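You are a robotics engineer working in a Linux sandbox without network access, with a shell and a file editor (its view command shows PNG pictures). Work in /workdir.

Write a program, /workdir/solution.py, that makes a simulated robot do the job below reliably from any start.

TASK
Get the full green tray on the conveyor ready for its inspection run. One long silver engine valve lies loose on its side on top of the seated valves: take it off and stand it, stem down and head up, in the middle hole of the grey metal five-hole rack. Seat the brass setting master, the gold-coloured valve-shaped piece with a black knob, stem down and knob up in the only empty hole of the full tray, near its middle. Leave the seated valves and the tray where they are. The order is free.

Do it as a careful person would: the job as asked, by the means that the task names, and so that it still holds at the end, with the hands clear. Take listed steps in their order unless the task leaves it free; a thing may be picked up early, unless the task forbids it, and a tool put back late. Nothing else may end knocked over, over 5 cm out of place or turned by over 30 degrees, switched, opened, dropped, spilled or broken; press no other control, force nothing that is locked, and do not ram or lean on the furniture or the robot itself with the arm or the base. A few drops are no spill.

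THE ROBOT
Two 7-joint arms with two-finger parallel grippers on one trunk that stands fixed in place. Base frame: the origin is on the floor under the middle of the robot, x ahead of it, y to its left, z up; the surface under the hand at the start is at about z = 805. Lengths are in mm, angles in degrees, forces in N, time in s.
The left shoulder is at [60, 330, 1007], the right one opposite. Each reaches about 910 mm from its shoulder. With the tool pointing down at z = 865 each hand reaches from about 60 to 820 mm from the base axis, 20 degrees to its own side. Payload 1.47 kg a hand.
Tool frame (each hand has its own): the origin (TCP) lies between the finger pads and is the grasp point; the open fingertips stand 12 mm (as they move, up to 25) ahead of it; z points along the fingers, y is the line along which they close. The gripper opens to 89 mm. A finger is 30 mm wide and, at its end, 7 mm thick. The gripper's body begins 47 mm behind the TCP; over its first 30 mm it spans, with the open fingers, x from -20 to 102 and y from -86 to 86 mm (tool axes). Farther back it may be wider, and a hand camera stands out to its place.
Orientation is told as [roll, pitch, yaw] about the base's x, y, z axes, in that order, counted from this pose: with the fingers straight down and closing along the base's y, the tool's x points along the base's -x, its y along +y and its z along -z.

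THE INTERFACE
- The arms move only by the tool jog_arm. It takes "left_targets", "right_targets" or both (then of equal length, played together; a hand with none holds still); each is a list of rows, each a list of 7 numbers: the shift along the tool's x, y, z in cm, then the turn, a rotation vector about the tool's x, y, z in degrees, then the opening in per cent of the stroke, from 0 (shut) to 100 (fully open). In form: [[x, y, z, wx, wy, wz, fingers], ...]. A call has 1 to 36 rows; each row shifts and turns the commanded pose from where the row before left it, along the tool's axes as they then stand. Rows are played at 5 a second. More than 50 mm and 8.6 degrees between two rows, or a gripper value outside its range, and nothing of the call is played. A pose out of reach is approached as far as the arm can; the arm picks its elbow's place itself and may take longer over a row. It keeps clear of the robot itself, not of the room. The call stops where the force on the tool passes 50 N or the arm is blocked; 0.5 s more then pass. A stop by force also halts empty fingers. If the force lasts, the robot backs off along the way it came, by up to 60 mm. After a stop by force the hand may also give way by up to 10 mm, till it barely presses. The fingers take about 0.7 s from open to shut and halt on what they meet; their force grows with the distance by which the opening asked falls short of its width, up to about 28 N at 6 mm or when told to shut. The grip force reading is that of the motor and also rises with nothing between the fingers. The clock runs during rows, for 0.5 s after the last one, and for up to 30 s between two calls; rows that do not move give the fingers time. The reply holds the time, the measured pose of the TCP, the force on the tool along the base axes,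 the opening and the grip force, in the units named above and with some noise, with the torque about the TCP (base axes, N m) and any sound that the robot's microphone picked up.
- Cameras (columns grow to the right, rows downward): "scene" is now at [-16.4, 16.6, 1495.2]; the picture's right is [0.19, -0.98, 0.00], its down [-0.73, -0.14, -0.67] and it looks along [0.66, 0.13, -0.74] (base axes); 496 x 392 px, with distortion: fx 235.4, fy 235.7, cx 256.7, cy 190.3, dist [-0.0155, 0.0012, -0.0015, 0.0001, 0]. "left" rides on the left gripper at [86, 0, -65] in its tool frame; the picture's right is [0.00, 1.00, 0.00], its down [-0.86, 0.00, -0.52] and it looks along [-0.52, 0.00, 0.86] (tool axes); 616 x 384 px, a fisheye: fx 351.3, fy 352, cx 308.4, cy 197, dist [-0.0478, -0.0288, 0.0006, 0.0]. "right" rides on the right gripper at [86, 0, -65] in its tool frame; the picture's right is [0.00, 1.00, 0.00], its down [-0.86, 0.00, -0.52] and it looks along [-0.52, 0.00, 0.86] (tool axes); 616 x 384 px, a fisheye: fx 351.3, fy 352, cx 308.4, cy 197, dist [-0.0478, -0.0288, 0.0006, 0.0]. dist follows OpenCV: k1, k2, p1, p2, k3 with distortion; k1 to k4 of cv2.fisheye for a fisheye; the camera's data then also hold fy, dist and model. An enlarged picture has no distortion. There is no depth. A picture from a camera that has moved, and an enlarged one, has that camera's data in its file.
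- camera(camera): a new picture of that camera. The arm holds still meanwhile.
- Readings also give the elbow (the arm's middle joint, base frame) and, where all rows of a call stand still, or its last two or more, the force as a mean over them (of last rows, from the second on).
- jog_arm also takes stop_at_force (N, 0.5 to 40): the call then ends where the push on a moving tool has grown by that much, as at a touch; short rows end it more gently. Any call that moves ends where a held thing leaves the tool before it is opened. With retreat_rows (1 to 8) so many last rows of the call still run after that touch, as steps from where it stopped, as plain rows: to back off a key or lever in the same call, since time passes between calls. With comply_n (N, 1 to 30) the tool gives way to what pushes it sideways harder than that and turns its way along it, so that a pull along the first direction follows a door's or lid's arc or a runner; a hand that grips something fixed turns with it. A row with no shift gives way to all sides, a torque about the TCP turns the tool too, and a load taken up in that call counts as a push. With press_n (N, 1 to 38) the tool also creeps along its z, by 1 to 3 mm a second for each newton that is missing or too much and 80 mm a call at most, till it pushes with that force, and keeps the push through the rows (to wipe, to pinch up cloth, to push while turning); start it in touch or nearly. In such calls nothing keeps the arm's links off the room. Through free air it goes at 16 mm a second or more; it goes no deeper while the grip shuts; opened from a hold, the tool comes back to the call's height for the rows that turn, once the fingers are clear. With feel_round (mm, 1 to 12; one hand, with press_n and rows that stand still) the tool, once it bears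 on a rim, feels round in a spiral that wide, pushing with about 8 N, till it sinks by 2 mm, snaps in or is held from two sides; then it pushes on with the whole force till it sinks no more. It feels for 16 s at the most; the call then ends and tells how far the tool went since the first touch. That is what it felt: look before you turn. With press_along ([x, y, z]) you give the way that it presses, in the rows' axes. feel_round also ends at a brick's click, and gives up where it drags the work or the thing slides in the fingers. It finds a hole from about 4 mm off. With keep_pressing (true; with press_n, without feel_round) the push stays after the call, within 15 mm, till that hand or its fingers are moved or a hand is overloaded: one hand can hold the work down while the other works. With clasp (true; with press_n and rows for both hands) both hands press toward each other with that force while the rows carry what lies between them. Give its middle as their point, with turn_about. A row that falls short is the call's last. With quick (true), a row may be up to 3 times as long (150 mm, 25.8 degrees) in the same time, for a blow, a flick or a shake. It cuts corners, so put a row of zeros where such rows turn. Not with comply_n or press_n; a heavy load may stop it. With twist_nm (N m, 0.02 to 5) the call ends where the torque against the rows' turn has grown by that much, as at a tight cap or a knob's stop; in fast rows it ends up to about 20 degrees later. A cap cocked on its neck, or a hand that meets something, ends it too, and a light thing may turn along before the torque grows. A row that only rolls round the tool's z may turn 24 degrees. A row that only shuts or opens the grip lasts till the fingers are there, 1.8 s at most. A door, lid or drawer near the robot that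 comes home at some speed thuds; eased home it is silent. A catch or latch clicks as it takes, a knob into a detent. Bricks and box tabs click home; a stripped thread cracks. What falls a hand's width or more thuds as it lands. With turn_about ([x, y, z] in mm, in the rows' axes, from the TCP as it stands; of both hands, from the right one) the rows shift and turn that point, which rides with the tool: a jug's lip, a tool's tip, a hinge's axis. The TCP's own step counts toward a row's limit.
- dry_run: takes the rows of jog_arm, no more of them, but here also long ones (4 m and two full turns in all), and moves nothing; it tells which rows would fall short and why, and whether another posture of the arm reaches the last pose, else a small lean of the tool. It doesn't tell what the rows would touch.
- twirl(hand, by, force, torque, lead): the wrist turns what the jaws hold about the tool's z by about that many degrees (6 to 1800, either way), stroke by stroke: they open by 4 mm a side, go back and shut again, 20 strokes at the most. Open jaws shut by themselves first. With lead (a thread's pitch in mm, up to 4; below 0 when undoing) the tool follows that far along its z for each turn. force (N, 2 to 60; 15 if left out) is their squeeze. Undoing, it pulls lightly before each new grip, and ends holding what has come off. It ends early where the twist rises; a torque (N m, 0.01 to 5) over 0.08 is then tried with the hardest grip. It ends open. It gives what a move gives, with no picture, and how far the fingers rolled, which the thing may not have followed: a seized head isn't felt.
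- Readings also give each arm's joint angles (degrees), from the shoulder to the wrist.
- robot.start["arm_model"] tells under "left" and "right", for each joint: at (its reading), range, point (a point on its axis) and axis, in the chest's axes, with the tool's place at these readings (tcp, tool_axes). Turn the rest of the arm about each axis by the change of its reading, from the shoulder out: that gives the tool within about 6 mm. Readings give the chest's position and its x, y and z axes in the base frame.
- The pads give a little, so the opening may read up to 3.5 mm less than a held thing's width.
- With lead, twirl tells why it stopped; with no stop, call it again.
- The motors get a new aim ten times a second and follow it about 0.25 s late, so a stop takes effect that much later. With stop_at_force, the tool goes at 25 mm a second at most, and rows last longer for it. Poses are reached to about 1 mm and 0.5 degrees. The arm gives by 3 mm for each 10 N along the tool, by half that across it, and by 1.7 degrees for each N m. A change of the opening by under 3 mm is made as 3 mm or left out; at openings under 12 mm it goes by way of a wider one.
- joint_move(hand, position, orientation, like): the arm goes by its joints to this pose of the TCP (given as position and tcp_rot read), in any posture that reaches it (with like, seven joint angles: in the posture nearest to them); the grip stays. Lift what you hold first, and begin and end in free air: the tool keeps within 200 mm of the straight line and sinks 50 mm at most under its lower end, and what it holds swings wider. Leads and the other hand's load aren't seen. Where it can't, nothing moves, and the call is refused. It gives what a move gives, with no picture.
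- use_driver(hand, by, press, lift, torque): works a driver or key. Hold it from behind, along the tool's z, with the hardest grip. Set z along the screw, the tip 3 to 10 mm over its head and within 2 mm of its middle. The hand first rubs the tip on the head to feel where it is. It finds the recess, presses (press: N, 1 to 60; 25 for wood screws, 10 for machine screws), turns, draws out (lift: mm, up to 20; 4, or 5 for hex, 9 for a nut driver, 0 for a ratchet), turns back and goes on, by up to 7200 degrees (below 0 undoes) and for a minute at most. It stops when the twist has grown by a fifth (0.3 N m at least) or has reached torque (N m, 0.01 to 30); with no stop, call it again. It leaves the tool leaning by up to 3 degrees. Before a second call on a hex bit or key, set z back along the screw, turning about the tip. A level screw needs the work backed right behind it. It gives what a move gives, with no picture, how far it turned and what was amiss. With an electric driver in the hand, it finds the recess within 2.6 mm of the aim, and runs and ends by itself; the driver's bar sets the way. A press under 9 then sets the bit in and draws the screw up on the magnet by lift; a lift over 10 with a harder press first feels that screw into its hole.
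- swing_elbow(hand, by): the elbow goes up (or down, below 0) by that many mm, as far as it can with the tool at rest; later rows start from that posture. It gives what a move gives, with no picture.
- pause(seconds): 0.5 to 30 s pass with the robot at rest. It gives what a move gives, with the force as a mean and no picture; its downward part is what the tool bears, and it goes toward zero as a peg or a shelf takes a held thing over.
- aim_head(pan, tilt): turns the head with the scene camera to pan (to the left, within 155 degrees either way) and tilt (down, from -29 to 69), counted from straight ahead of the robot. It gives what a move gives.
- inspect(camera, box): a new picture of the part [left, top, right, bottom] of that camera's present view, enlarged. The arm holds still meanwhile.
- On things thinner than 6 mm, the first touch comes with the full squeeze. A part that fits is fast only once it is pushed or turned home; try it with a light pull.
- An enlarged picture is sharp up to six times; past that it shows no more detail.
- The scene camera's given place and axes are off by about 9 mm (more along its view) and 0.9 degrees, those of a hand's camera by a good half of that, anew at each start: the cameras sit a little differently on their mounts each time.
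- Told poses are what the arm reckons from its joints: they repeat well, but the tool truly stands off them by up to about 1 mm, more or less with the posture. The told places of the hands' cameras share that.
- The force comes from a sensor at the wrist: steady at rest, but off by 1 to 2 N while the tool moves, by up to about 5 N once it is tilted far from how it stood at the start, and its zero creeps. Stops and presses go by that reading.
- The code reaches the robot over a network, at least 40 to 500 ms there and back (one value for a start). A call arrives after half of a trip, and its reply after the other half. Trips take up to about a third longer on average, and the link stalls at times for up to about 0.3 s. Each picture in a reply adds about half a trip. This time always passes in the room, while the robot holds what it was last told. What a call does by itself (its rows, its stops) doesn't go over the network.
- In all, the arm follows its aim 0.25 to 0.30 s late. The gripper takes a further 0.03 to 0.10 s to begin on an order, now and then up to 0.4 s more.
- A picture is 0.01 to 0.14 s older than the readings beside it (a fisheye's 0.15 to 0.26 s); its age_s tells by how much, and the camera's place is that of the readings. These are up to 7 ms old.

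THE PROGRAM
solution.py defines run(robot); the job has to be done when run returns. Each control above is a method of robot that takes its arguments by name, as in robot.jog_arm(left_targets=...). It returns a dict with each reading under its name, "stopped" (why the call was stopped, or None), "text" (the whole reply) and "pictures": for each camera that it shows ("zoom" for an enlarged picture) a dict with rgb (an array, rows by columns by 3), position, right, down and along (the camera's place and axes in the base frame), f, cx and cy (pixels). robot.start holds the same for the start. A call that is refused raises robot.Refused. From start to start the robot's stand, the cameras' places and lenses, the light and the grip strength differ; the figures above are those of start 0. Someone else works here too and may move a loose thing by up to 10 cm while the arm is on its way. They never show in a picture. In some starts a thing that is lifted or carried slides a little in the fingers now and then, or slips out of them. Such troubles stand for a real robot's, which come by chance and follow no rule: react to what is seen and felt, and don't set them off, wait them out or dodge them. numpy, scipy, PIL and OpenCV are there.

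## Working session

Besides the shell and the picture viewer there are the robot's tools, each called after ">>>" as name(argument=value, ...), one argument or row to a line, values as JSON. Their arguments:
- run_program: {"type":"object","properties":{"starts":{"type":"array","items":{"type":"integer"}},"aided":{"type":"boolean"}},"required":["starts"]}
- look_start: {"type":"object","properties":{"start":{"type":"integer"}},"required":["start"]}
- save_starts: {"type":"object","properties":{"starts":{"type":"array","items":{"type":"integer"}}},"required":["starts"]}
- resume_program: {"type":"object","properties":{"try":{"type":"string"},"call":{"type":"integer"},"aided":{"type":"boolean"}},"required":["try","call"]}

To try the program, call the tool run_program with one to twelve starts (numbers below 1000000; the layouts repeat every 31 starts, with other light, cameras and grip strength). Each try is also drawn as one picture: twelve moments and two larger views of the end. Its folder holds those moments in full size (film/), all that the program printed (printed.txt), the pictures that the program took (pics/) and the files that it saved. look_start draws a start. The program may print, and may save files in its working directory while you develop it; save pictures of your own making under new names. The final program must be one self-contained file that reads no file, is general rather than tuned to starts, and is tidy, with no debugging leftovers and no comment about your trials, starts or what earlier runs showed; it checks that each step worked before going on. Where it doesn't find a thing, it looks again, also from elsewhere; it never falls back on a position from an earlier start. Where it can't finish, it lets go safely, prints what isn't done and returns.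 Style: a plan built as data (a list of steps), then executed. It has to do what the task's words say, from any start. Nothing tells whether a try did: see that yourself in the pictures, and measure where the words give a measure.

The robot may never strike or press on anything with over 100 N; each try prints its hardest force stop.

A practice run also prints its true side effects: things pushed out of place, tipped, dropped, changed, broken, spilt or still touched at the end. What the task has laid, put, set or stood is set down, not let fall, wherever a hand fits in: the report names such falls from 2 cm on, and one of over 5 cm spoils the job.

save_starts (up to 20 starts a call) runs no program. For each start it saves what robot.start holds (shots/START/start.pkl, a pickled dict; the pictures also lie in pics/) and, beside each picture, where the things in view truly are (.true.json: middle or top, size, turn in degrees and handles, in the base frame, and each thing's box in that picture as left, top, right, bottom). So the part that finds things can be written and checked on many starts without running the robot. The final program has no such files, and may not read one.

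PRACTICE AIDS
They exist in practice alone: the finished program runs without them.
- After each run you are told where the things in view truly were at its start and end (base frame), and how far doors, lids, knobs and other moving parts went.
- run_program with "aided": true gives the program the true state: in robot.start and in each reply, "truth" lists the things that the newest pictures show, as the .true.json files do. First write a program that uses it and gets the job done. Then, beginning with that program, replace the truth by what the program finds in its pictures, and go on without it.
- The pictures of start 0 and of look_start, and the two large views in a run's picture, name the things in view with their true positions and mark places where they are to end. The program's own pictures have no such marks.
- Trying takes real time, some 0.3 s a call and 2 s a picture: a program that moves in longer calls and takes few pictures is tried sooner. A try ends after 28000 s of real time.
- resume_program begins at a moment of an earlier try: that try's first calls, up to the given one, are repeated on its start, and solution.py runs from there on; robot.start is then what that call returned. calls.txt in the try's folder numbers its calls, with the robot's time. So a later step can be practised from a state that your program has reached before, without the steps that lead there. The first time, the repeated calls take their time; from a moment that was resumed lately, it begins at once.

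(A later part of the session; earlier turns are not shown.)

```bash
cd /workdir/dev; cat p_job.py
```

```text
# ---------------------------------------------------------------- grips

class Clutter:
    """The edges that show on a level: of the things on it, but for one lying part, and of the top itself."""

    def __init__(self, view, centre, but=None):
        self.z = centre[2]
        grid = level_grid(centre, 280, 2.0)
        clear = np.linalg.norm(edge_field(view.rgb, 1.5, 0.05), axis=2)
        labels, _ = ndimage.label((view.sample(grid, clear) > 0.35) & view.shows(grid))
        points = grid[(labels > 0) & (np.bincount(labels.ravel())[labels] > 15)]
        if but:
            body = but.at(np.arange(-but.part.knob, but.part.length, 3.0))
            seen = view.on_level(view.project(body), self.z)
            points = points[cKDTree(np.vstack([seen, body])[:, :2]).query(points[:, :2])[0] > 22]
        self.edges = cKDTree(points[:, :2])

    def distance(self, points):
        return self.edges.query(points[:, :2])[0]

    def in_the_way(self, pose, opening):
        """How much of the hand, at this pose, is low over something."""
        corners = np.vstack([finger_tips(opening), HAND_CORNERS])
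        points = pose.to_base(np.vstack([corners * [k, k, 1] for k in np.linspace(0.2, 1, 5)]))
        return np.clip(1 - (points[:, 2] - self.z) / 75, 0, 1) @ (self.distance(points) < 10)


def top_under(lie):
    """The height over which fingers pass clear of what a part lies on."""
    top = min(lie.face[2] - HEAD_RADIUS, lie.tip[2] - STEM_RADIUS)
    for known, margin in ((BENCH_Z, 2.5), (TRAY_Z, 4.5)):
        if abs(top - known) < 10:
            return known + margin
    return top + 4.0


def grip_pose(lie, lean, camera_side, roll):
    """The tool pose that takes a lying part between the fingertips, by its knob if it has one.

    The fingers lean toward its tip by lean and about its length by roll.
    The camera is on its head's side (camera_side 1) or on its tip's side (-1)."""
    along = unit(at_height(SHOULDER[WORKER] - lie.face if lie.is_steep else lie.axis, 0))
    z = turn(roll * along) @ (np.sin(np.radians(lean)) * along - np.cos(np.radians(lean)) * UP)
    x = -camera_side * unit(along - np.dot(along, z) * z)
    R = np.column_stack([x, np.cross(z, x), z])
    tips = finger_tips(opening_for(lie.part, roll)) @ R.T
    through = lie.at(-11.0 if lie.part.knob else 38.0)
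    p = through + z * min((through[2] + tips[:, 2].min() - top_under(lie)) / -z[2], 10.0 - FINGER_REACH)
    if lie.part.knob:
        p -= along * (((p + tips - lie.face) @ lie.axis).max() + 4.5)
    return Pose(p, R)


def opening_for(part, roll):
    """Fingers that lean about the part's length open less, so that the lower one stays off the top."""
    return part.thickness + 10 if roll else OPEN_TO_PICK


def bite(lie, grip):
    """The length of the part's axis that lies well between the fingers."""
    s = np.arange(-lie.part.knob, 0) if lie.part.knob else np.arange(15, lie.part.length)
    x, _, z = grip.to_own(lie.at(s)).T
    return np.sum((np.abs(x) < 14) & (z < FINGER_REACH - 1.5))


def can_stand_up(held):
    """Whether this grip lets the part be stood upright with the hand above it and the camera uppermost."""
    x, y, z = held.axis
    return x < 0 and abs(y) < 0.2 and 0.3 < z < 0.75


def pose_to_hold(held, tip, axis, R):
    """The tool pose, turned as little as may be from R, that brings the held part's tip and axis there."""
    R = turn(turn_between(R @ held.axis, axis)) @ R
    return Pose(tip - R @ held.tip, R)


def sightings(part, view, levels, tray=None):
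    """The ways in which the part may lie in this view, near one of these levels, the likeliest first."""
    spots, fits = [], []
    for z in levels:
        grid = level_grid(view.on_level(view.size / 2, z + 4), 220, 1.0)
        spots += spot(view, grid, part.pattern, np.arange(0, 360, 3.0), PART_EDGE, tray.covers(grid, 25) if tray else 1, 3)
    spots = sorted(spots, key=lambda each: -each[2])[:4]
    for middle, heading, score in spots:
        for flip in (0, 180) if score > max(0.12, 0.65 * spots[0][2]) else ():
            lie = part.lying(middle - 4 * UP, heading + flip)
            lie, fit = lie.refined([view], lie.sightlines(view), [30, 0.5, 12, 0.5, 12] if tray else [30, 20, 10, 35, 10])
            debug("spot", part.name, middle, heading + flip, score, lie.face, lie.tip, fit)
            if fit > 0.3 and view.shows(lie.face) and lie.is_brass(view) == part.brass:
                fits.append((fit, lie))
    return [lie for _, lie in sorted(fits, key=lambda pair: -pair[0])]


def best_fit(lie, views):
    """The part's place in these views: flat on the bench or the tray, unless it fits much better otherwise."""
    free, free_fit = lie.refined(views, lie.sightlines(views[0]), [10, 40, 4, 60, 4])
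    top = BENCH_Z if lie.middle[2] < (BENCH_Z + TRAY_Z) / 2 else TRAY_Z
    face, tip = (views[0].on_level(views[0].project(end), top + radius)
                 for end, radius in ((lie.face, HEAD_RADIUS), (lie.tip, STEM_RADIUS)))
    flat = lie.part.lying(at_height((face + tip) / 2, top), heading_of(tip - face))
    flat, flat_fit = flat.refined(views, UP, [12, 0.5, 8, 0.5, 8])
    debug("best_fit", flat.face, flat.tip, flat_fit, "free", free.face, free.tip, free_fit)
    return (free, free_fit) if free_fit > flat_fit + 0.12 else (flat, flat_fit)


# ---------------------------------------------------------------- the job

OPEN_TO_PICK, OPEN_TO_LEAVE = 36.0, 55.0
UPRIGHT_GRIPS = [(25, 1, 0)]    # lean, camera's side and roll, as in grip_pose
STEEP_GRIPS = [(-58, 1, 0), (-45, 1, 0)]
CARRY_GRIPS = [(lean, side, roll) for lean in (0, -15, 15, -30, 30, -40, -50) for side in (1, -1)
               for roll in (0, -12, 12, -22, 22, -32, 32)]

PARKED = {"left": Pose.leaning([330, 420, 1130], 130), "right": Pose.leaning([250, -540, 1150], -150)}
PARKED_JOINTS = {"left": [5, -37, -14, 122, -8, 95, -57], "right": [4, -43, -29, 116, -20, 103, -52]}
OVER_TRAY, OVER_GAUGES = BENCH_Z + 165, BENCH_Z + 265     # heights that clear the tray, and the gauges to its right

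# Poses for calibrating each hand's camera: shift from the tray's middle; yaw, lean and its heading
CALIBRATION = {
    "left": [((-220, 0, 160), 30, 0, 0), ((-180, 60, 140), 90, 20, -10), ((-100, -45, 140), 180, 45, 0),
             ((-100, -95, 140), 250, 30, 0), ((-180, -45, 150), 305, 10, 0)],
    "right": [((-220, -195, 180), -5, 15, 30), ((-200, -195, 180), -60, 30, 90), ((-120, -115, 180), -150, 45, 30),
              ((-140, -115, 180), -230, 30, 30), ((-200, -205, 180), -280, 15, 30)]}

Station = namedtuple("Station", "place pose before")


class Job:
    def __init__(self, robot):
        self.rig = Rig(robot)
        self.tray_middle = self.tray = None
        self.stations = []      # places on the bench, each with a tool pose and what its camera showed at first
        self.seats = {}         # for each part, its hole as last seen
        self.last_seen = {}     # for each part, where it was last known to be
        self.rest = None        # the middle of a bare place on the bench

    # ---- getting about

    def floor(self, hand, goal):
        """The height that clears everything between the hand and the goal."""
        rightmost = min(self.rig.pose(hand).p[1], goal.p[1])
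        among_gauges = hand == WATCHER or (self.tray and rightmost < self.tray.low[1] - 60)
        return OVER_GAUGES if among_gauges else OVER_TRAY

    def park(self, hand):
        rig, goal = self.rig, PARKED[hand]
        if rig.pose(hand).gap(goal)[0] > 10 and not rig.travel(hand, goal, self.floor(hand, goal)):
            rig.play(hand, [rig.raised(hand, rig.pose(hand), OVER_GAUGES + 50)], 25.0)
            rig.repose(hand, goal, PARKED_JOINTS[hand])
        if np.abs(rig.joints(hand) - PARKED_JOINTS[hand]).max() > 45 and not (hand == WORKER and rig.held):
            rig.repose(hand, goal, PARKED_JOINTS[hand])

    def clear_hands(self):
        self.park(WATCHER)
        self.park(WORKER)

    def look(self, hand, target, distance, wanted, within=45.0):
        """Points a hand's camera at the target from as near the wanted direction as is easily reached."""
        rig, home, options = self.rig, heading_of(SHOULDER[hand] - target), []
        across = unit(np.cross(wanted, level(home + 1)))
        for off, round_about in [(0, 0), *product(np.arange(9, within + 1, 9), range(0, 360, 30))]:
            way = turn(off * turn(round_about * wanted) @ across) @ wanted
            for twist in (0, 35, -35, 70, -70, 105, -105) if way[2] > 0.5 else ():
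                pose = looking(target + distance * way, target, level(home + twist))
                pose = pose.shifted(max(0.0, self.floor(hand, pose) - rig.lowest(hand, pose)) * way / way[2])
                if NEAREST_REACH < stretch(hand, pose) < EASY_REACH and pose.R[2, 2] < -0.25:
                    options.append((off + abs(twist) / 12, pose))
        poses = [pose for _, pose in sorted(options, key=lambda option: option[0])]
        return any(rig.travel(hand, pose, self.floor(hand, pose)) for pose in poses[:4] + poses[4:100:8])

    def view_pair(self, hand, points, bearing):
        """Two close-ups of these points, slanting down from either side of a bearing."""
        target = (points.min(0) + points.max(0)) / 2
        nearer = np.sign((self.rig.pose(hand).to_base(LENS_AT) - target) @ level(bearing + 90)) or 1
        views = []
        for by in (25 * nearer, -25 * nearer):
            if not self.look(hand, target, 300, slanted(bearing + by, 45), 20):
                raise Trouble(f"the {hand} hand cannot get a view of the hole")
            views.append(self.rig.close_up(hand, points, 20))
        return views

    # ---- getting ready

    def survey(self):
        """Finds the tray with the head's camera."""
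        self.clear_hands()
        for pan in (5, 30, -20):
            self.rig.take_in(self.rig.robot.aim_head(pan=pan, tilt=45))
            self.tray_middle = find_tray(self.rig.picture("scene"))
            debug("tray middle", self.tray_middle)
            if self.tray_middle is not None:
                return
        raise Trouble("no green tray is in sight")

    def calibrate(self, hand):
        """Finds how a hand's camera really sits, from its views of the tray."""
        self.clear_hands()
        self.rig.mount[hand] = np.zeros(6)
        views = []
        for shift, *angles in CALIBRATION[hand]:
            pose = Pose.leaning(self.tray_middle + shift, *angles)
            while stretch(hand, pose) > EASY_REACH:
                pose = pose.shifted(5 * unit(at_height(SHOULDER[hand] - pose.p, 0)))
            if self.rig.travel(hand, pose, self.floor(hand, pose)):
                views.append(self.rig.picture(hand))
        mount, heads, misfit = calibrate(views, self.tray_middle)
        debug("mount", hand, mount, len(heads), heads[0, 2], misfit)
        if misfit > 1.5:
            raise Trouble(f"the {hand} camera's views of the tray disagree by {misfit:.1f} mm")
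        self.rig.mount[hand] = mount
        if hand == WORKER:
            self.tray = Tray(heads)
            debug("tray", self.tray.low, self.tray.high)

    def record_bench(self):
        """Pictures the bench and the controls, so that a part that falls among them will stand out."""
        front, middle = self.tray.low[0], self.tray.centre[1]
        self.stations = []
        for place in ([front - 95, middle - 150, BENCH_Z + 50], [front - 95, middle + 60, BENCH_Z + 50],
                      *([front - 310, y, BENCH_Z] for y in (-310, -130, 60, 250))):
            view = self.overview(np.array(place))
            if view:
                self.stations.append(Station(np.array(place), self.rig.pose(WORKER), view))

    # ---- finding things

    def bench_places(self):
        return [np.array([self.tray.low[0] - back, y, BENCH_Z]) for back in (310, 210, 410)
                for y in (200, 30, -140, -310, 370, -480, 540)]

    def tray_places(self):
        return [self.tray.centre + [dx, dy, 0] for dx in (-70, 70) for dy in (-150, 0, 150)]

    def overview(self, place, pose=None):
        """A picture of all round the place, from this pose or as straight above as may be; or None."""
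        rig = self.rig
        self.park(WATCHER)
        rig.set_fingers(STROKE)
        if pose:
            there = rig.travel(WORKER, pose, self.floor(WORKER, pose))
            if not there:
                self.park(WORKER)
                there = rig.travel(WORKER, pose, self.floor(WORKER, pose))
        else:
            there = self.look(WORKER, place, 330 if place[2] > BENCH_Z + 100 else 380, UP)
        return rig.close_up(WORKER, [place], 200) if there else None

    def find_rack(self, known):
        tool = self.rig.pose(WORKER)
        if known and np.linalg.norm((tool.p - known.mouth)[:2]) < 120:
            self.rig.move(WORKER, [tool.shifted([20, 170, 15])])
        elif not self.rig.held:
            self.park(WORKER)
        places = by_distance(self.bench_places(), SHOULDER[WATCHER] + [300, 0, 0])
        for place in [known.mouth, *places] if known else places:
            place = at_height(place, BENCH_Z + RACK_HEIGHT)
            if not self.look(WATCHER, place, 330, slanted(0, 20)):
                continue
            for mouth, heading, score in spot(self.rig.picture(WATCHER), level_grid(place, 220, 1.5), rack_pattern,
                                              np.arange(0, 180, 2.0), RACK_EDGE, 1, 2):
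                debug("rack spot", mouth, heading, score)
                if score > 0.35 and self.look(WATCHER, mouth, 300, slanted(0, 20)):
                    seat = rack_seat(mouth, heading)
                    if seat.confirm([self.rig.close_up(WATCHER, seat.centres, 25)]):
                        return seat
        raise Trouble("the rack is not in sight")

    def find_hole(self, known):
        if self.rig.held:
            self.lay_down()
        for place in [self.tray.centre, *self.tray_places()]:
            view = self.overview(place)
            seat = view and self.tray.empty_hole(view)
            if seat:
                debug("hole", seat.mouth)
                return seat
        if known:
            return known
        raise Trouble("the tray's empty hole is not in sight")

    def search(self, part):
        """Goes from place to place; yields each view with a way in which the part may lie in it."""
        tray, bench = ([Station(place, None, None) for place in places]
                       for places in (self.tray_places(), self.bench_places()))
        stations = self.stations[::-1] + tray if part.brass else tray + self.stations
        if part in self.last_seen:
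            last = self.last_seen[part]
            stations.sort(key=lambda station: np.linalg.norm((station.place - last)[:2]))
            if self.tray.covers(last, 0):
                stations.insert(0, Station(at_height(last, TRAY_Z), None, None))
        for place, pose, before in stations + bench:
            view = self.overview(place, pose)
            if not view:
                continue
            if place[2] == TRAY_Z:
                repeats = view.against([(view, step) for step in self.tray.neighbours], TRAY_Z)
                lies = sightings(part, repeats, [TRAY_Z], self.tray)[:2]
            else:
                lies = []
                if before:
                    lies += sightings(part, view.against([(before, 0)], place[2]), np.linspace(BENCH_Z, TRAY_Z, 4))[:2]
                if part.brass or not before:
                    lies += sightings(part, view, [BENCH_Z])[:1]
            yield from ((view, lie) for lie in lies)

    def find(self, part):
        """Where the loose part lies."""
        for view, lie in self.search(part):
            views, over, along = [view], unit(view.eye.p - lie.middle), unit(at_height(lie.axis, 0))
            for way in (turn(28 * along) @ over, turn(-28 * along) @ over):
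                if self.look(WORKER, lie.middle, 230, unit(way - 0.25 * along)):
                    views.append(self.rig.close_up(WORKER, lie.ends, 40))
            lie, fit = best_fit(lie, views)
            debug("found", part.name, lie.face, lie.tip, fit)
            if fit > 0.25 and len(views) > 1:
                self.last_seen[part] = lie.middle
                return lie
        raise Trouble(f"the {part.name} is not in sight")

    def find_rest(self):
        """Finds a bare place on the bench where a part can lie, head to the right, and be gripped anew."""
        room = np.outer(np.arange(-130, 61, 5.0), level(90))
        for place in by_distance(self.bench_places()[:5], [0, 0, 0]):
            if not self.look(WORKER, place, 350, UP):
                continue
            view = self.rig.picture(WORKER)
            clutter = Clutter(view, place)
            middles = [p for p in level_grid(place, 80, 10.0).reshape(-1, 3)
                       if all(view.shows(p + room + [side, 0, 0]).all() for side in (-50, 0, 50))]
            scores = [min(clutter.distance(p + room).min(), 60) - np.abs(p - place) @ [0.2, 0.1, 0] for p in middles]
            debug("rest", len(middles), scores and max(scores), scores and middles[int(np.argmax(scores))])
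            if middles and max(scores) > 38:
                self.rest = middles[int(np.argmax(scores))]
                return
        raise Trouble("the bench has no bare place")

    # ---- handling

    def good_grips(self, lie, styles, clutter):
        """Those of the grips that hold well, are within reach and stay clear, the easiest first."""
        options = []
        for style in styles:
            grip = grip_pose(lie, *style)
            reach = stretch(WORKER, grip)
            crowding = clutter.in_the_way(grip, opening_for(lie.part, style[2])) if clutter else 0.0
            clearance = grip.to_base(HAND_CORNERS)[:, 2].min() - top_under(lie)
            if reach < FULL_REACH and bite(lie, grip) >= 6 and clearance > 12:
                cost = abs(style[0]) / 15 + abs(style[2]) / 6 + (style[1] < 0) + max(0, reach - EASY_REACH) / 5
                options.append((cost + 10 * crowding, crowding, style))
        debug("grips", [(round(c, 1), round(k, 1), s) for c, k, s in sorted(options)[:4]])
        return [style for _, crowding, style in sorted(options) if crowding < 0.3 or styles is not UPRIGHT_GRIPS][:20]

    def hover(self, lie, styles):
        """Goes to just short of the first of these grips that the arm reaches, and returns it; or None."""
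        for style in styles:
            grip = grip_pose(lie, *style)
            if self.rig.travel(WORKER, grip.shifted(-70 * grip.R[:, 2]), self.floor(WORKER, grip), then=[grip]):
                return style
        return None

    def pick(self, lie, styles):
        """Picks the part up with one of these grips; says whether the arm reached any."""
        rig, part = self.rig, lie.part
        style = self.hover(lie, styles)
        if styles and not lie.is_steep and (not style or rig.wrist_is_flipped(WORKER)):
            self.park(WORKER)
            style = self.hover(lie, styles)
        if not style:
            return False
        seen, fit = lie.refined([rig.close_up(WORKER, lie.ends, 20)], UP, [6, 0.2, 6, 0.2, 6])
        debug("hover", style, seen.face, seen.tip, fit)
        if fit < 0.3 or np.linalg.norm(seen.face - lie.face) > 7:
            raise Trouble(f"the {part.name} is no longer where it was seen")
        lie = Lie(part, seen.face - 0.7 * np.dot(seen.face - lie.face, seen.axis) * seen.axis, seen.axis)
        self.close_on(lie, grip_pose(lie, *style), opening_for(part, style[2]))
        return True

    def close_on(self, lie, grip, opening):
        rig, part, ahead = self.rig, lie.part, grip.R[:, 2]
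        rig.set_fingers(opening)
        if rig.feel(grip.shifted(-9 * ahead), 5.0, 5.0):
            self.let_go(opening)
            raise Trouble("the fingers met something on the way down")
        if rig.feel(grip, 1.5, 4.0):
            rig.move(WORKER, [rig.pose(WORKER).shifted(-2 * ahead)])
        rig.set_fingers(0.0)
        width = rig.opening(WORKER)
        if not part.thickness - 4.2 < width < part.thickness + 1.8:
            self.let_go(max(opening, width + 6))
            raise Trouble(f"the fingers shut to {width} mm, not on the {part.name}")
        held = lie.within(rig.pose(WORKER))
        debug("held", held.face, held.axis)
        rig.held = Lie(part, held.face * [1, 0, 1], held.axis * [1, 0, 1])
        rig.move(WORKER, [rig.pose(WORKER).shifted(-60 * lie.axis if lie.is_steep else 15 * (UP - ahead))], 10.0)

    def let_go(self, opening=OPEN_TO_LEAVE):
        rig = self.rig
        if rig.held:
            self.last_seen[rig.held.part], rig.held = rig.held.carried_by(rig.pose(WORKER)).middle, None
        rig.set_fingers(opening)
        rig.move(WORKER, [rig.pose(WORKER).shifted(10 * UP - 70 * rig.pose(WORKER).R[:, 2])], 15.0)

    def carrying_floor(self, goal):
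        """Over the open bench a part is carried low; elsewhere high enough to clear what stands there."""
        if max(self.rig.pose(WORKER).p[0], goal.p[0]) < self.tray.low[0] - 260:
            return BENCH_Z + RACK_HEIGHT + 25
        return OVER_TRAY

    def lay_down(self):
        rig = self.rig
        self.park(WATCHER)
        for heading in (90, 70, 110, 45, 135):
            lie = rig.held.part.lying(self.rest, heading)
            R = Pose.leaning(self.rest, heading if rig.held.axis[0] < 0 else heading + 180).R
            goal = pose_to_hold(rig.held, lie.tip, lie.axis, R)
            if rig.travel(WORKER, goal.shifted(20 * UP), self.carrying_floor(goal), then=[goal]):
                rig.feel(goal.shifted(-2 * UP), 1.5, 3.0)
                return self.let_go()
        raise Trouble("the bare place on the bench is out of reach")

    def take(self, part, lie=None):
        """Gets the part into a grip in which it can be stood upright, by way of the bench if need be."""
        rig = self.rig
        for _ in range(4):
            if rig.held and can_stand_up(rig.held):
                return
            if rig.held:
                lie = self.lay_down()
            lie, clutter = lie or self.find(part), None
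            at_rest = np.abs(lie.ends - part.lying(self.rest, 90).ends).max() < 30
            if not at_rest and lie.face[2] < TRAY_Z - 5 and self.look(WORKER, lie.face, 330, UP):
                clutter = Clutter(rig.picture(WORKER), at_height(lie.face, top_under(lie)), but=lie)
            if lie.is_steep and self.pick(lie, self.good_grips(lie, STEEP_GRIPS, None)):
                continue
            if self.pick(lie, self.good_grips(lie, UPRIGHT_GRIPS, clutter)):
                continue
            if not self.pick(lie, self.good_grips(lie, CARRY_GRIPS, clutter)):
                raise Trouble(f"the {part.name} is out of reach")
        raise Trouble(f"the {part.name} cannot be gripped so as to stand it up")

    def bring_over(self, seat):
        """Carries the held part to stand upright over the seat; returns the bearing from which to watch it."""
        rig = self.rig
        self.park(WATCHER)
        outward = heading_of(seat.mouth - SHOULDER[WORKER])
        for heading in (min(outward, -35), outward - 10, outward + 15, outward - 25):
            R = Pose.leaning(seat.mouth, heading + 180, 58, heading).R
            over, home = (pose_to_hold(rig.held, seat.mouth + h * UP, -UP, R) for h in (25, -seat.depth))
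            there = rig.pose(WORKER).gap(over)[0] < 30
            if rig.travel(WORKER, over, seat.mouth[2] + 10 if there else self.carrying_floor(over), then=[home]):
                return heading - 90 if seat.mouth[2] > BENCH_Z + 100 else heading + 80
        self.lay_down()
        raise Trouble("the hole is out of reach with this grip")

    def line_up(self, seat, bearing):
        """Watches the held part and the seat, and moves the part till it is upright right over the mouth."""
        rig, part = self.rig, self.rig.held.part
        for _ in range(4):
            views = self.view_pair(WATCHER, np.vstack([seat.centres, seat.mouth + (30 + part.length) * UP]), bearing)
            if not seat.confirm(views):
                raise Trouble("the hole is no longer where it was seen")
            tool, hidden = rig.pose(WORKER), (-30, -1) if part.knob else (22, 58)
            for spans in ([12, 3, 8, 3, 12], [30, 4, 30, 4, 55]):
                lie, fit = rig.held.carried_by(tool).refined(views, tool.R[:, 1], spans, hidden)
                debug("in hand", lie.face, lie.tip, fit, "was", rig.held.carried_by(tool).face, rig.held.carried_by(tool).tip)
                if fit > 0.42:
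                    break
            else:
                raise Trouble(f"the {part.name} does not show clearly in the fingers")
            rig.held = lie.within(tool)
            if not can_stand_up(rig.held):
                raise Trouble(f"the {part.name} has turned in the fingers")
            over = pose_to_hold(rig.held, seat.mouth + 15 * UP, -UP, tool.R)
            rig.settle(over)
            if np.linalg.norm((lie.tip - seat.mouth)[:2]) < 4 and angle_between(lie.axis, -UP) < 3:
                return over
        raise Trouble(f"the {part.name} does not stay lined up with its hole")

    def insert(self, seat):
        rig, part = self.rig, self.rig.held.part
        over = self.line_up(seat, self.bring_over(seat))
        home = over.shifted(-(15 + seat.depth) * UP)
        if not rig.feel(home.shifted(7 * UP), 3.0, 5.0):
            rig.feel(home.shifted(-1 * UP), 1.0, 3.0)
        short = rig.pose(WORKER).p[2] - home.p[2]
        debug("short", short)
        if short > 12:
            rig.move(WORKER, [over], 10.0)
            raise Trouble(f"the {part.name} stuck {short:.0f} mm short of its seat")
        self.let_go()

    def seen_standing(self, part):
        """The part, if it is seen upright and all the way down in its seat or in one like it; or None."""
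        self.park(WATCHER)
        self.rig.set_fingers(STROKE)
        seat = self.seats[part]
        proud = part.length - seat.depth
        points = np.vstack([seat.centres, seat.mouth + (proud + part.knob) * UP])
        views = self.view_pair(WORKER, points, heading_of(SHOULDER[WORKER] - seat.mouth))
        if not seat.confirm(views):
            raise Trouble("the hole is no longer where it was seen")
        for mouth in [seat.mouth] if part.brass else by_distance(seat.centres, seat.mouth):
            lie, fit = Lie(part, mouth + proud * UP, -UP).refined(
                views, level(0), [8, 2 + proud / 7, 2 + proud / 7, 3, 3], (proud + 2, 200))
            debug("stands", part.name, lie.face, lie.tip, fit)
            if fit > 0.28 and abs(lie.face[2] - mouth[2] - proud) < 6:
                return lie
        return None

    def place(self, part, find_seat):
        """Gets the part to stand in its seat, from whatever state it is in."""
        rig, seat, lie = self.rig, self.seats.get(part), None
        if rig.held and rig.held.part is not part:
            self.lay_down()
        if not seat or seat.in_doubt:
            seat = self.seats[part] = find_seat(self, seat)
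        if not rig.held and part in self.last_seen and np.linalg.norm((self.last_seen[part] - seat.mouth)[:2]) < 150:
            lie = self.seen_standing(part)
        if not seat.holds(lie):
            self.take(part, lie)
            self.insert(seat)
            if not seat.holds(self.seen_standing(part)):
                raise Trouble(f"the {part.name} is not seen standing in its hole")

    def recover(self):
        """After a trouble: notes where a part fell, and takes an empty hand back from whatever it is near."""
        rig = self.rig
        if rig.lost:
            self.last_seen[rig.lost.part], rig.lost = rig.lost.middle, None
        if not rig.held and rig.fingers[WORKER] < OPEN_TO_LEAVE:
            self.let_go(max(rig.fingers[WORKER], 10.0))

    def finish(self):
        if self.rig.held:
            self.lay_down()
        self.clear_hands()


def by_distance(places, point):
    return sorted(places, key=lambda place: np.linalg.norm((place - point)[:2]))


Step = namedtuple("Step", "aim action arguments tries vital")

STAND_VALVE = Step("stand the loose valve in the rack's middle hole", Job.place, (VALVE, Job.find_rack), 6, False)
SEAT_MASTER = Step("seat the brass master in the tray's empty hole", Job.place, (MASTER, Job.find_hole), 6, False)
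PLAN = [
    Step("find the tray", Job.survey, (), 3, True),
    Step("calibrate the right camera", Job.calibrate, (WATCHER,), 3, True),
    Step("calibrate the left camera", Job.calibrate, (WORKER,), 3, True),
    Step("look the bench over", Job.record_bench, (), 3, True),
    Step("find a bare place on the bench", Job.find_rest, (), 3, True),
    STAND_VALVE,
    SEAT_MASTER,
    STAND_VALVE._replace(tries=3),      # only a look, if it still stands
    Step("move the hands clear", Job.finish, (), 3, False),
]


def attempt(job, step):
    """Tries a step till it works or its tries are used up; says whether it worked."""
    used = 0
    while used < step.tries:
        try:
            job.recover()
            step.action(job, *step.arguments)
            return True
        except (Trouble, job.rig.robot.Refused) as trouble:
            print(f"Trying to {step.aim}: {trouble}.")
            debug("TROUBLE", step.aim, trouble)
            used += 0.25 if isinstance(trouble, Slip) else 1
    return False


def run(robot):
    job, done = Job(robot), {step.aim: False for step in PLAN}
    for step in PLAN:
        done[step.aim] = attempt(job, step)
        if step.vital and not done[step.aim]:
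            break
    undone = [aim for aim in done if not done[aim]]
    print("Not done: " + "; ".join(undone) + "." if undone else "Done.")
```

```bash
cd /workdir/dev; cat p_geom.py p_outline.py
```

```text
"""Stands the loose engine valve in the rack's middle hole and seats the brass master in the tray.

The left hand does the handling. The right hand's camera watches each stem over its hole.
Lengths are in mm and angles in degrees, in the base frame unless said otherwise.
"""
import copy
from collections import namedtuple
from itertools import product

import cv2
import numpy as np
from scipy import fft, ndimage, optimize
from scipy.spatial import cKDTree
from scipy.spatial.transform import Rotation

# The robot
WORKER, WATCHER = "left", "right"
SHOULDER = {"left": np.array([60.0, 330.0, 1007.0]), "right": np.array([60.0, -330.0, 1007.0])}
UP = np.array([0.0, 0.0, 1.0])
TOOL_DOWN = np.diag([-1.0, 1.0, -1.0])
WRIST_BEHIND, WRIST_ASIDE = 247.0, 76.0
EASY_REACH, FULL_REACH, NEAREST_REACH = 618.0, 641.0, 240.0     # from the shoulder to the wrist
STROKE = 88.8
LENS_AT = np.array([86.0, 0.0, -65.0])
LENS_AXES = np.array([[0, 1, 0], [-0.8557, 0, -0.5175], [-0.5175, 0, 0.8557]]).T
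FINGER_REACH = 25.0      # from the TCP to the tips of nearly shut fingers
FINGER_EDGES = [[(11, 44.4, 11.2), (-11, 44.4, 11.2)], [(-14.6, 44.4, 6), (-14.6, 44.4, -20)],
                [(14.2, 47, 10.6), (14.2, 50.6, 10.6)]]     # of an open finger, as its camera sees it
HAND_CORNERS = np.array([(x, side * y, z) for side in (1, -1) for x, y, z in [
    (-15, 30, -20), (15, 30, -20), (-20, 70, -47), (26, 70, -47), (102, 16, -52), (72, 16, -68),
    (-45, 45, -150), (45, 45, -150), (-55, 55, -280), (55, 55, -280)]], float)
HAND_BALLS = np.array([(0, 0, 0, 50), (0, 0, -60, 80), (86, 0, -65, 35), (0, 0, -150, 60), (0, 0, -250, 85)], float)

# The things
BENCH_Z = 805.0
TRAY_Z = BENCH_Z + 124    # the seated heads' rims
TRAY_DEPTH = 99.0        # how far the master's tip goes down below them
HEAD_SPACING = 33.1
HEAD_RADIUS, STEM_RADIUS, KNOB_RADIUS = 13.6, 2.5, 5.9
RACK_HEIGHT, RACK_DEPTH = 43.0, 35.0
POST_SPACING, POST_RADIUS, FUNNEL_RADIUS = 45.0, 14.5, 11.5

# Contrasts below which an edge counts as faint
PART_EDGE, RACK_EDGE = 0.03, 0.012


class Trouble(Exception):
    """A step did not work."""


class Slip(Trouble):
    """The held part fell out of the fingers."""


# ---------------------------------------------------------------- geometry

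def unit(v):
    v = np.asarray(v, float)
    return v / np.linalg.norm(v, axis=-1, keepdims=True)


def turn(vector):
    """Rotation matrix of a rotation vector in degrees."""
    return Rotation.from_rotvec(np.radians(vector)).as_matrix()


def turn_of(matrix):
    return np.degrees(Rotation.from_matrix(matrix).as_rotvec())


def turn_between(a, b):
    """The shortest rotation vector that takes direction a to direction b."""
    axis = np.cross(a, b)
    size = np.linalg.norm(axis)
    return axis / max(size, 1e-9) * np.degrees(np.arctan2(size, np.dot(a, b)))


def level(heading):
    angle = np.radians(heading)
    return np.stack([np.cos(angle), np.sin(angle), 0 * angle], -1)


def slanted(bearing, slant):
    """The direction that leans from straight up by slant, toward a bearing."""
    return np.cos(np.radians(slant)) * UP + np.sin(np.radians(slant)) * level(bearing)


def angle_between(a, b):
    return float(np.linalg.norm(turn_between(a, b)))


def heading_of(v):
    return float(np.degrees(np.arctan2(v[1], v[0])))


def at_height(point, z):
    return np.array([point[0], point[1], z], float)


class Pose:
    """A frame: its origin p and its axes R (as columns)."""

    def __init__(self, p, R):
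        self.p, self.R = np.array(p, float), np.array(R, float)

    @staticmethod
    def leaning(p, yaw, lean=0.0, toward=0.0):
        """Tool down and turned by yaw, then its fingers swung by lean toward a heading."""
        return Pose(p, turn(lean * level(toward - 90)) @ turn(yaw * UP) @ TOOL_DOWN)

    def swing_and_yaw(self):
        swing = turn_between(-UP, self.R[:, 2])
        return swing, heading_of(-turn(-swing) @ self.R[:, 0])

    def shifted(self, by):
        return Pose(self.p + by, self.R)

    def to_base(self, points):
        return np.asarray(points) @ self.R.T + self.p

    def to_own(self, points):
        return (np.asarray(points) - self.p) @ self.R

    def gap(self, other):
        return np.linalg.norm(self.p - other.p), np.linalg.norm(turn_of(self.R.T @ other.R))


class View:
    """A picture with its camera. mount = the camera's true shift and turn from its told place.

    whole = the view of which it is an enlarged part."""

    def __init__(self, picture, mount=np.zeros(6), whole=None):
        self.rgb = picture["rgb"]
        self.focal = np.array([picture["f"], picture.get("fy", picture["f"])])
        self.centre = np.array([picture["cx"], picture["cy"]])
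        self.fisheye = self.ignores_fingers = picture.get("model") == "fisheye"
        self.whole = whole
        self.dist = np.array(picture.get("dist", np.zeros(5)), float)
        axes = np.column_stack([picture["right"], picture["down"], picture["along"]])
        self.told = Pose(picture["position"], Rotation.from_matrix(axes).as_matrix())
        self.size = np.array(self.rgb.shape[1::-1])
        self.backdrop = []      # pictures of what lies behind the thing that is looked for
        self.fields = {}        # edge fields, kept once they are worked out
        self.remount(mount)

    def remount(self, mount):
        self.eye = Pose(self.told.to_base(mount[:3]), self.told.R @ turn(mount[3:]))

    def bend(self, slope):
        """Distance from the picture's centre, in focal lengths, of a ray with this slope."""
        k = self.dist
        if self.fisheye:
            a = np.arctan(slope)
            return a * (1 + k[0] * a ** 2 + k[1] * a ** 4 + k[2] * a ** 6)
        return slope * (1 + k[0] * slope ** 2 + k[1] * slope ** 4)

    def project(self, points):
        q = self.eye.to_own(points)
        flat = q[..., :2] / np.maximum(q[..., 2:], 1e-3)
        slope = np.linalg.norm(flat, axis=-1, keepdims=True) + 1e-12
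        return flat * self.bend(np.minimum(slope, 4.0)) / slope * self.focal + self.centre

    def rays(self, pixels):
        flat = (np.asarray(pixels, float) - self.centre) / self.focal
        radius = np.linalg.norm(flat, axis=-1, keepdims=True) + 1e-12
        slopes = np.tan(np.linspace(0, 1.3, 2000))
        flat = flat * np.interp(radius, self.bend(slopes), slopes) / radius
        return unit(np.concatenate([flat, np.ones_like(radius)], -1)) @ self.eye.R.T

    def on_level(self, pixels, z):
        rays = self.rays(pixels)
        return self.eye.p + rays * (z - self.eye.p[2]) / rays[..., 2:]

    def shows(self, points):
        """Whether the points are in the picture, and clear of where a hand's open fingers show."""
        pixels = self.project(points)
        inside = np.all((pixels >= 3) & (pixels <= self.size - 4), axis=-1)
        across, down = np.moveaxis(np.abs((pixels - [self.centre[0], 0])), -1, 0)
        fingers = (across > 95) & (across < 175 + 0.7 * (down - 245)) & (down > 245)
        return inside & (self.whole.shows(points) if self.whole else ~(fingers & self.ignores_fingers))

    def sample(self, points, image=None):
        """The picture's values at a 2-D array of points in the room."""
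        pixels = self.project(points).astype(np.float32)
        image = self.rgb.astype(np.float32) if image is None else image
        return cv2.remap(image, pixels, None, cv2.INTER_LINEAR, borderMode=cv2.BORDER_REPLICATE)

    def against(self, others, z):
        """This view, with other views of the level z, each taken so far aside, as its backdrop."""
        view = copy.copy(self)
        points = self.on_level(np.dstack(np.meshgrid(*map(np.arange, self.size))), z)
        view.backdrop, view.fields = [other.sample(points + aside) for other, aside in others], {}
        return view


def level_grid(centre, reach, step):
    """Points of a level square about centre; rows run along y, columns along x."""
    ticks = np.arange(-reach, reach + step / 2, step)
    x, y = np.meshgrid(ticks, ticks)
    return np.asarray(centre, float) + np.stack([x, y, 0 * x], -1)


# ---------------------------------------------------------------- matching outlines to pictures

def greenness(rgb):
    """About 0.55 on the tray's plastic, in light or shade, and 0 on metal."""
    r, g, b = np.moveaxis(cv2.GaussianBlur(rgb.astype(np.float32), (0, 0), 0.7), -1, 0)
    return (g - 0.5 * (r + b)) / (g + 8)


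def edge_field(rgb, blur, faint):
    """Per pixel, the doubled angle of the edge's normal as a vector; its length says how clear it is."""
    image = np.log(cv2.GaussianBlur(rgb.astype(np.float32), (0, 0), blur) + 12)
    grey = image.mean(2, keepdims=True)
    image = 0.6 * grey + 1.5 * (image - grey)
    gx, gy = (cv2.Sobel(image, cv2.CV_32F, *order) * blur / 8 for order in ((1, 0), (0, 1)))
    xx, yy, xy = (gx * gx).sum(2), (gy * gy).sum(2), (gx * gy).sum(2)
    return np.dstack([xx - yy, 2 * xy]) / (xx + yy + faint ** 2)[..., None]


def own_edges(view, blur, faint, warp=lambda image: image):
    """The edge field of a view's picture, less that of its backdrop."""
    field, *behind = [edge_field(warp(image), blur, faint) for image in (view.rgb, *view.backdrop)]
    return field - np.median(behind, 0) if behind else field


def soft_edges(view, pixels, faint):
    """A view's own edges, spread over about so many pixels."""
    pixels = 1.15 ** round(np.log(pixels) / np.log(1.15))
    if (pixels, faint) not in view.fields:
        field = own_edges(view, max(0.9, 0.4 * pixels), faint)
        view.fields[pixels, faint] = cv2.GaussianBlur(field, (0, 0), 0.6 * pixels)
    return view.fields[pixels, faint]


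def doubled_normal(dx, dy):
    return np.stack([dy * dy - dx * dx, -2 * dx * dy], -1) / (dx * dx + dy * dy + 1e-12)[..., None]


def agreement(view, field, points, tangents):
    """How well each point of each outline lies on an edge that runs its way (-1 to 1)."""
    pixels = view.project(points)
    step = view.project(points + 0.1 * tangents) - pixels
    found = cv2.remap(field, pixels.astype(np.float32), None, cv2.INTER_LINEAR)
    return (found * doubled_normal(step[..., 0], step[..., 1])).sum(-1)


def fit_outline(views, outline, near, spans, faint, exposed=lambda points, eye: True):
    """The numbers x within +-spans for which outline(x, eye) best lies on the views' edges.

    Only exposed points count. Returns x and the mean agreement in the view that agrees least."""
    spans = np.array(spans, float)
    best = np.zeros(len(spans))
    shown = []
    for view in views:
        points = outline(best[None], view.eye.p)[0][0]
        shown.append(view.shows(points) & exposed(points, view.eye.p))
        if view.shows(points).mean() < 0.4 or shown[-1].sum() < 10:
            return best, 0.0
    for size, reach, crowd in ((1.0, spans, 50), (0.3, np.minimum(spans, 3.5), 30)):
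        fields = [soft_edges(view, size * view.focal[0] / np.linalg.norm(near - view.eye.p), faint) for view in views]

        def scores(x):
            return [agreement(view, field, *outline(x, view.eye.p))[:, mask].mean(1)
                    for view, field, mask in zip(views, fields, shown)]

        best = optimize.differential_evolution(
            lambda x: -np.mean(scores(x.T), 0), np.column_stack([best - reach, best + reach]), x0=best,
            popsize=crowd, maxiter=28, tol=0, mutation=(0.3, 0.9), recombination=0.9, polish=False,
            vectorized=True, updating="deferred", seed=1).x
    return best, float(np.min(scores(best[None])))


def spot(view, grid, pattern_at, headings, faint, allowed, count):
    """The places on a level grid where pattern_at(heading) fits best: [(place, heading, score)].

    A pattern holds edge points, their tangents and weights (below 0 where no edge should be),
    and points of its body, which cannot be green."""
    step = grid[0, 1, 0] - grid[0, 0, 0]
    shape = (fft.next_fast_len(len(grid) + int(110 / step)),) * 2
    field = own_edges(view, 0.8, faint, lambda image: view.sample(grid, image.astype(np.float32)))
    field = cv2.GaussianBlur(field * view.shows(grid)[..., None], (0, 0), 0.6)
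    edges = fft.fft2(field[..., 0] + 1j * field[..., 1], shape)
    green = fft.fft2(np.clip((view.sample(grid, greenness(view.rgb)) - 0.3) * 6, 0, 1), shape)

    def kernel(points, values):
        cells = np.round(points[:, :2] / step).astype(int)
        image = np.zeros(shape, np.complex64)
        np.add.at(image, (cells[:, 1], cells[:, 0]), values)
        return fft.fft2(image).conj()

    maps = []
    for heading in headings:
        points, tangents, weights, body = pattern_at(heading)
        match = edges * kernel(points, weights * (doubled_normal(*tangents.T[:2]) @ [1, 1j]))
        match -= green * kernel(body, 1.5 / len(body))
        maps.append(fft.ifft2(match).real[:len(grid), :len(grid)].copy())
    score = np.max(maps, 0) * allowed
    peaks = np.argwhere((score == ndimage.maximum_filter(score, 11)) & (score > 0))
    peaks = sorted(peaks, key=lambda cell: -score[tuple(cell)])[:count]
    return [(grid[i, j], headings[np.argmax([m[i, j] for m in maps])], score[i, j]) for i, j in peaks]


class Part:
    """A valve-shaped part. Its profile gives radii along the axis, from the head's face to the tip."""

    def __init__(self, name, profile, knob, brass):
        self.name, self.knob, self.brass = name, knob, brass
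        along, radius = np.array(profile, float).T
        self.length = along[-1]
        self.thickness = 2 * (KNOB_RADIUS if knob else STEM_RADIUS)     # where it is gripped
        s = np.r_[np.arange(3.0, 12.0, 1.5), np.arange(12.0, self.length, 3.0)]
        r = np.interp(s, along, radius)
        slope = np.interp(s + 0.5, along, radius) - np.interp(s - 0.5, along, radius)
        self.sides = np.column_stack([s, r, slope])
        self.rings = [(0.0, HEAD_RADIUS, -1, 16), (2.0, HEAD_RADIUS, 1, 12), (self.length, radius[-1], 1, 6)]
        if knob:
            self.sides = np.vstack([self.sides, [(s, KNOB_RADIUS, 0) for s in np.arange(2 - knob, -2, 3.0)]])
            self.rings.append((-knob, KNOB_RADIUS, -1, 8))

    def outline(self, face, axis, eye):
        """Points and tangents of the silhouettes seen from eye, for n faces and axes (n x 3)."""
        ahead = ((eye - face) * axis).sum(1, keepdims=True)
        toward = eye - face - ahead * axis
        distance = np.linalg.norm(toward, axis=1, keepdims=True)
        toward = toward / distance
        frame = np.stack([axis, toward, np.cross(axis, toward)], 1)
        points, tangents = [], []
        s, r, slope = self.sides.T
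        cos = np.clip((r + slope * (ahead - s)) / distance, -1, 1)
        for sin in (np.sqrt(1 - cos ** 2), -np.sqrt(1 - cos ** 2)):
            points.append(np.stack([s + 0 * cos, r * cos, r * sin], -1))
            tangents.append(np.stack([1 + 0 * cos, slope * cos, slope * sin], -1))
        for s, r, facing, count in self.rings:
            half = np.arcsin(np.linspace(-0.97, 0.97, count))
            cos = np.where((ahead - s) * facing > 0, -1, 1) * np.cos(half)
            sin = np.sin(half) + 0 * cos
            points.append(np.stack([s + 0 * cos, r * cos, r * sin], -1))
            tangents.append(np.stack([0 * cos, -sin, cos], -1))
        return face[:, None] + np.hstack(points) @ frame, np.hstack(tangents) @ frame

    def lying(self, middle, heading):
        """The part at rest on a level top, its middle over this point of the top."""
        slope = np.arctan((HEAD_RADIUS - STEM_RADIUS) / (self.length - 2))
        axis = np.cos(slope) * level(heading) - np.sin(slope) * UP
        return Lie(self, middle - level(heading) * self.length / 2 + (HEAD_RADIUS + 0.3) * UP, axis)

    def pattern(self, heading):
        """The lying part from above; its stem's edges must not run on past its ends, nor beside it."""
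        lie = self.lying(np.zeros(3), heading)
        points, tangents = (a[0] for a in self.outline(lie.face[None], lie.axis[None], 3000 * UP))
        side = level(heading + 90)
        beyond = lie.at(np.r_[-self.knob - np.arange(4, 25, 2), self.length + np.arange(4, 25, 2)])
        beside = lie.at(np.arange(20, self.length, 8))
        bare = np.vstack([row + offset * side for row, gap in ((beyond, STEM_RADIUS), (beside, 9))
                          for offset in (-gap, gap)])
        weights = np.r_[np.full(len(points), 1 / len(points)), np.full(len(bare), -0.6 / len(bare))]
        tangents = np.vstack([tangents, np.tile(lie.axis, (len(bare), 1))])
        return np.vstack([points, bare]), tangents, weights, lie.at(np.arange(2, self.length - 4, 1.5))


class Lie:
    """Where a part is: the middle of its head's face, and the direction to its tip."""

    def __init__(self, part, face, axis):
        self.part, self.face, self.axis = part, np.array(face, float), unit(axis)

    def at(self, s):
        return self.face + np.multiply.outer(s, self.axis)

    @property
    def tip(self):
        return self.at(self.part.length)

    @property
    def ends(self):
        return self.at([-self.part.knob, self.part.length])

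    @property
    def middle(self):
        return self.at(self.part.length / 2)

    @property
    def is_steep(self):
        return self.axis[2] < -0.8

    def within(self, pose):
        return Lie(self.part, pose.to_own(self.face), self.axis @ pose.R)

    def carried_by(self, pose):
        return Lie(self.part, pose.to_base(self.face), pose.R @ self.axis)

    def is_brass(self, view):
        """Whether the stem is much yellower than a grey thing would be."""
        r, _, b = np.median(view.sample(self.at(np.arange(4.0, self.part.length - 4))[None])[0], axis=0)
        debug("colour", self.part.name, r, b, (r - b) / (r + b + 8))
        return (r - b) / (r + b + 8) > 0.29

    def behind_head(self, points, eye):
        centre = self.at(1.0)
        beyond, ahead = (points - centre) @ self.axis, (eye - centre) @ self.axis
        crossing = points + (eye - points) * (beyond / (beyond - ahead + 1e-9))[:, None]
        return (beyond * ahead < 0) & (np.linalg.norm(crossing - centre, axis=1) < HEAD_RADIUS - 2)

    def refined(self, views, side, spans, hidden=(-99, -99)):
        """The best fit near this one, and its agreement.

        spans: how far off it may be along its axis; its head to that side, and across; its tip likewise.
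        The side may be given for each of the two. hidden: the stretch of its length that does not show."""
        at_head, at_tip = (np.array([self.axis, unit(way), unit(np.cross(self.axis, way))])
                           for way in np.broadcast_to(side, (2, 3)))

        def moved(x):
            face = self.face + x[:, :3] @ at_head
            return face, unit(self.tip + x[:, [0, 3, 4]] @ at_tip - face)

        def exposed(points, eye):
            s = (points - self.face) @ self.axis
            return ((s < hidden[0]) | (s > hidden[1])) & ~self.behind_head(points, eye)

        x, score = fit_outline(views, lambda x, eye: self.part.outline(*moved(x), eye),
                               self.middle, spans, PART_EDGE, exposed)
        face, axis = moved(x[None])
        return Lie(self.part, face[0], axis[0]), score

    def sightlines(self, view):
        return view.eye.p - [self.face, self.tip]


class Seat:
    """A funnelled hole, known by like marks at offsets from its mouth, of which at least so many must show.

    A mark is made of level circles: (depth under the mouth, radius)."""

    def __init__(self, mouth, offsets, circles, depth, faint, needed):
        self.mouth, self.offsets, self.circles = np.array(mouth, float), offsets, circles
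        self.depth, self.faint, self.needed = depth, faint, needed
        self.in_doubt = False

    @property
    def centres(self):
        return self.mouth + self.offsets

    def holds(self, lie):
        return bool(lie) and np.linalg.norm((lie.tip - self.mouth)[:2]) < 10

    def fitted(self, view):
        """The shift and turn (mm in 100) that best lay the marks on this view, and each mark's agreement."""
        spokes = level(np.arange(0, 360, 15.0))
        points = np.vstack([offset - sunk * UP + radius * spokes
                            for offset in self.offsets for sunk, radius in self.circles])
        tangents = np.tile(np.cross(UP, spokes), (len(points) // len(spokes), 1))

        def outline(x, eye):
            swing = np.cross(UP, points) * x[:, 3, None, None] / 100
            return self.mouth + x[:, None, :3] + points + swing, tangents

        x, _ = fit_outline([view], outline, self.mouth, [8, 8, 0.01, 5], self.faint)
        field = cv2.GaussianBlur(edge_field(view.rgb, 1.0, self.faint), (0, 0), 1.0)
        return x, agreement(view, field, *outline(x[None], None)).reshape(len(self.offsets), -1).mean(1)

    def confirm(self, views):
        """Says whether the views show the seat within some mm. If so, brings it and them into agreement."""
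        shifts, marks = map(np.array, zip(*map(self.fitted, views)))
        debug("seat", self.mouth, shifts.round(1).tolist(), marks.round(2).tolist())
        self.in_doubt = marks.mean(1).min() < 0.25 or (marks.max(0) > 0.3).sum() < self.needed
        if not self.in_doubt:
            x = shifts.mean(0)
            self.mouth, self.offsets = self.mouth + x[:3], self.offsets @ turn(np.degrees(x[3] / 100) * UP).T
            for view, shift in zip(views, shifts):
                view.eye = view.eye.shifted((x - shift)[:3])
        return not self.in_doubt


def rack_seat(mouth, heading):
    posts = np.outer(np.arange(-2, 3), POST_SPACING * level(heading))
    return Seat(mouth, posts, [(0, FUNNEL_RADIUS), (0, POST_RADIUS), (8, 3.75)], RACK_DEPTH, RACK_EDGE, 5)


def rack_pattern(heading):
    spokes = level(np.arange(0, 360, 15.0))
    rims = np.vstack([post + radius * spokes for post in rack_seat(np.zeros(3), heading).offsets
                      for radius in (FUNNEL_RADIUS, POST_RADIUS)])
    return rims, np.resize(np.cross(UP, spokes), rims.shape), np.full(len(rims), 1 / len(rims)), rims


VALVE = Part("long valve", [(2, 13.5), (3.5, 11), (7.5, 6), (12, 3.5), (18, 2.6), (110, 2.5)], 0.0, False)
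MASTER = Part("brass master", [(2.2, 13.5), (7.5, 4.5), (12, 2.5), (100, 2.5)], 22.0, True)
```

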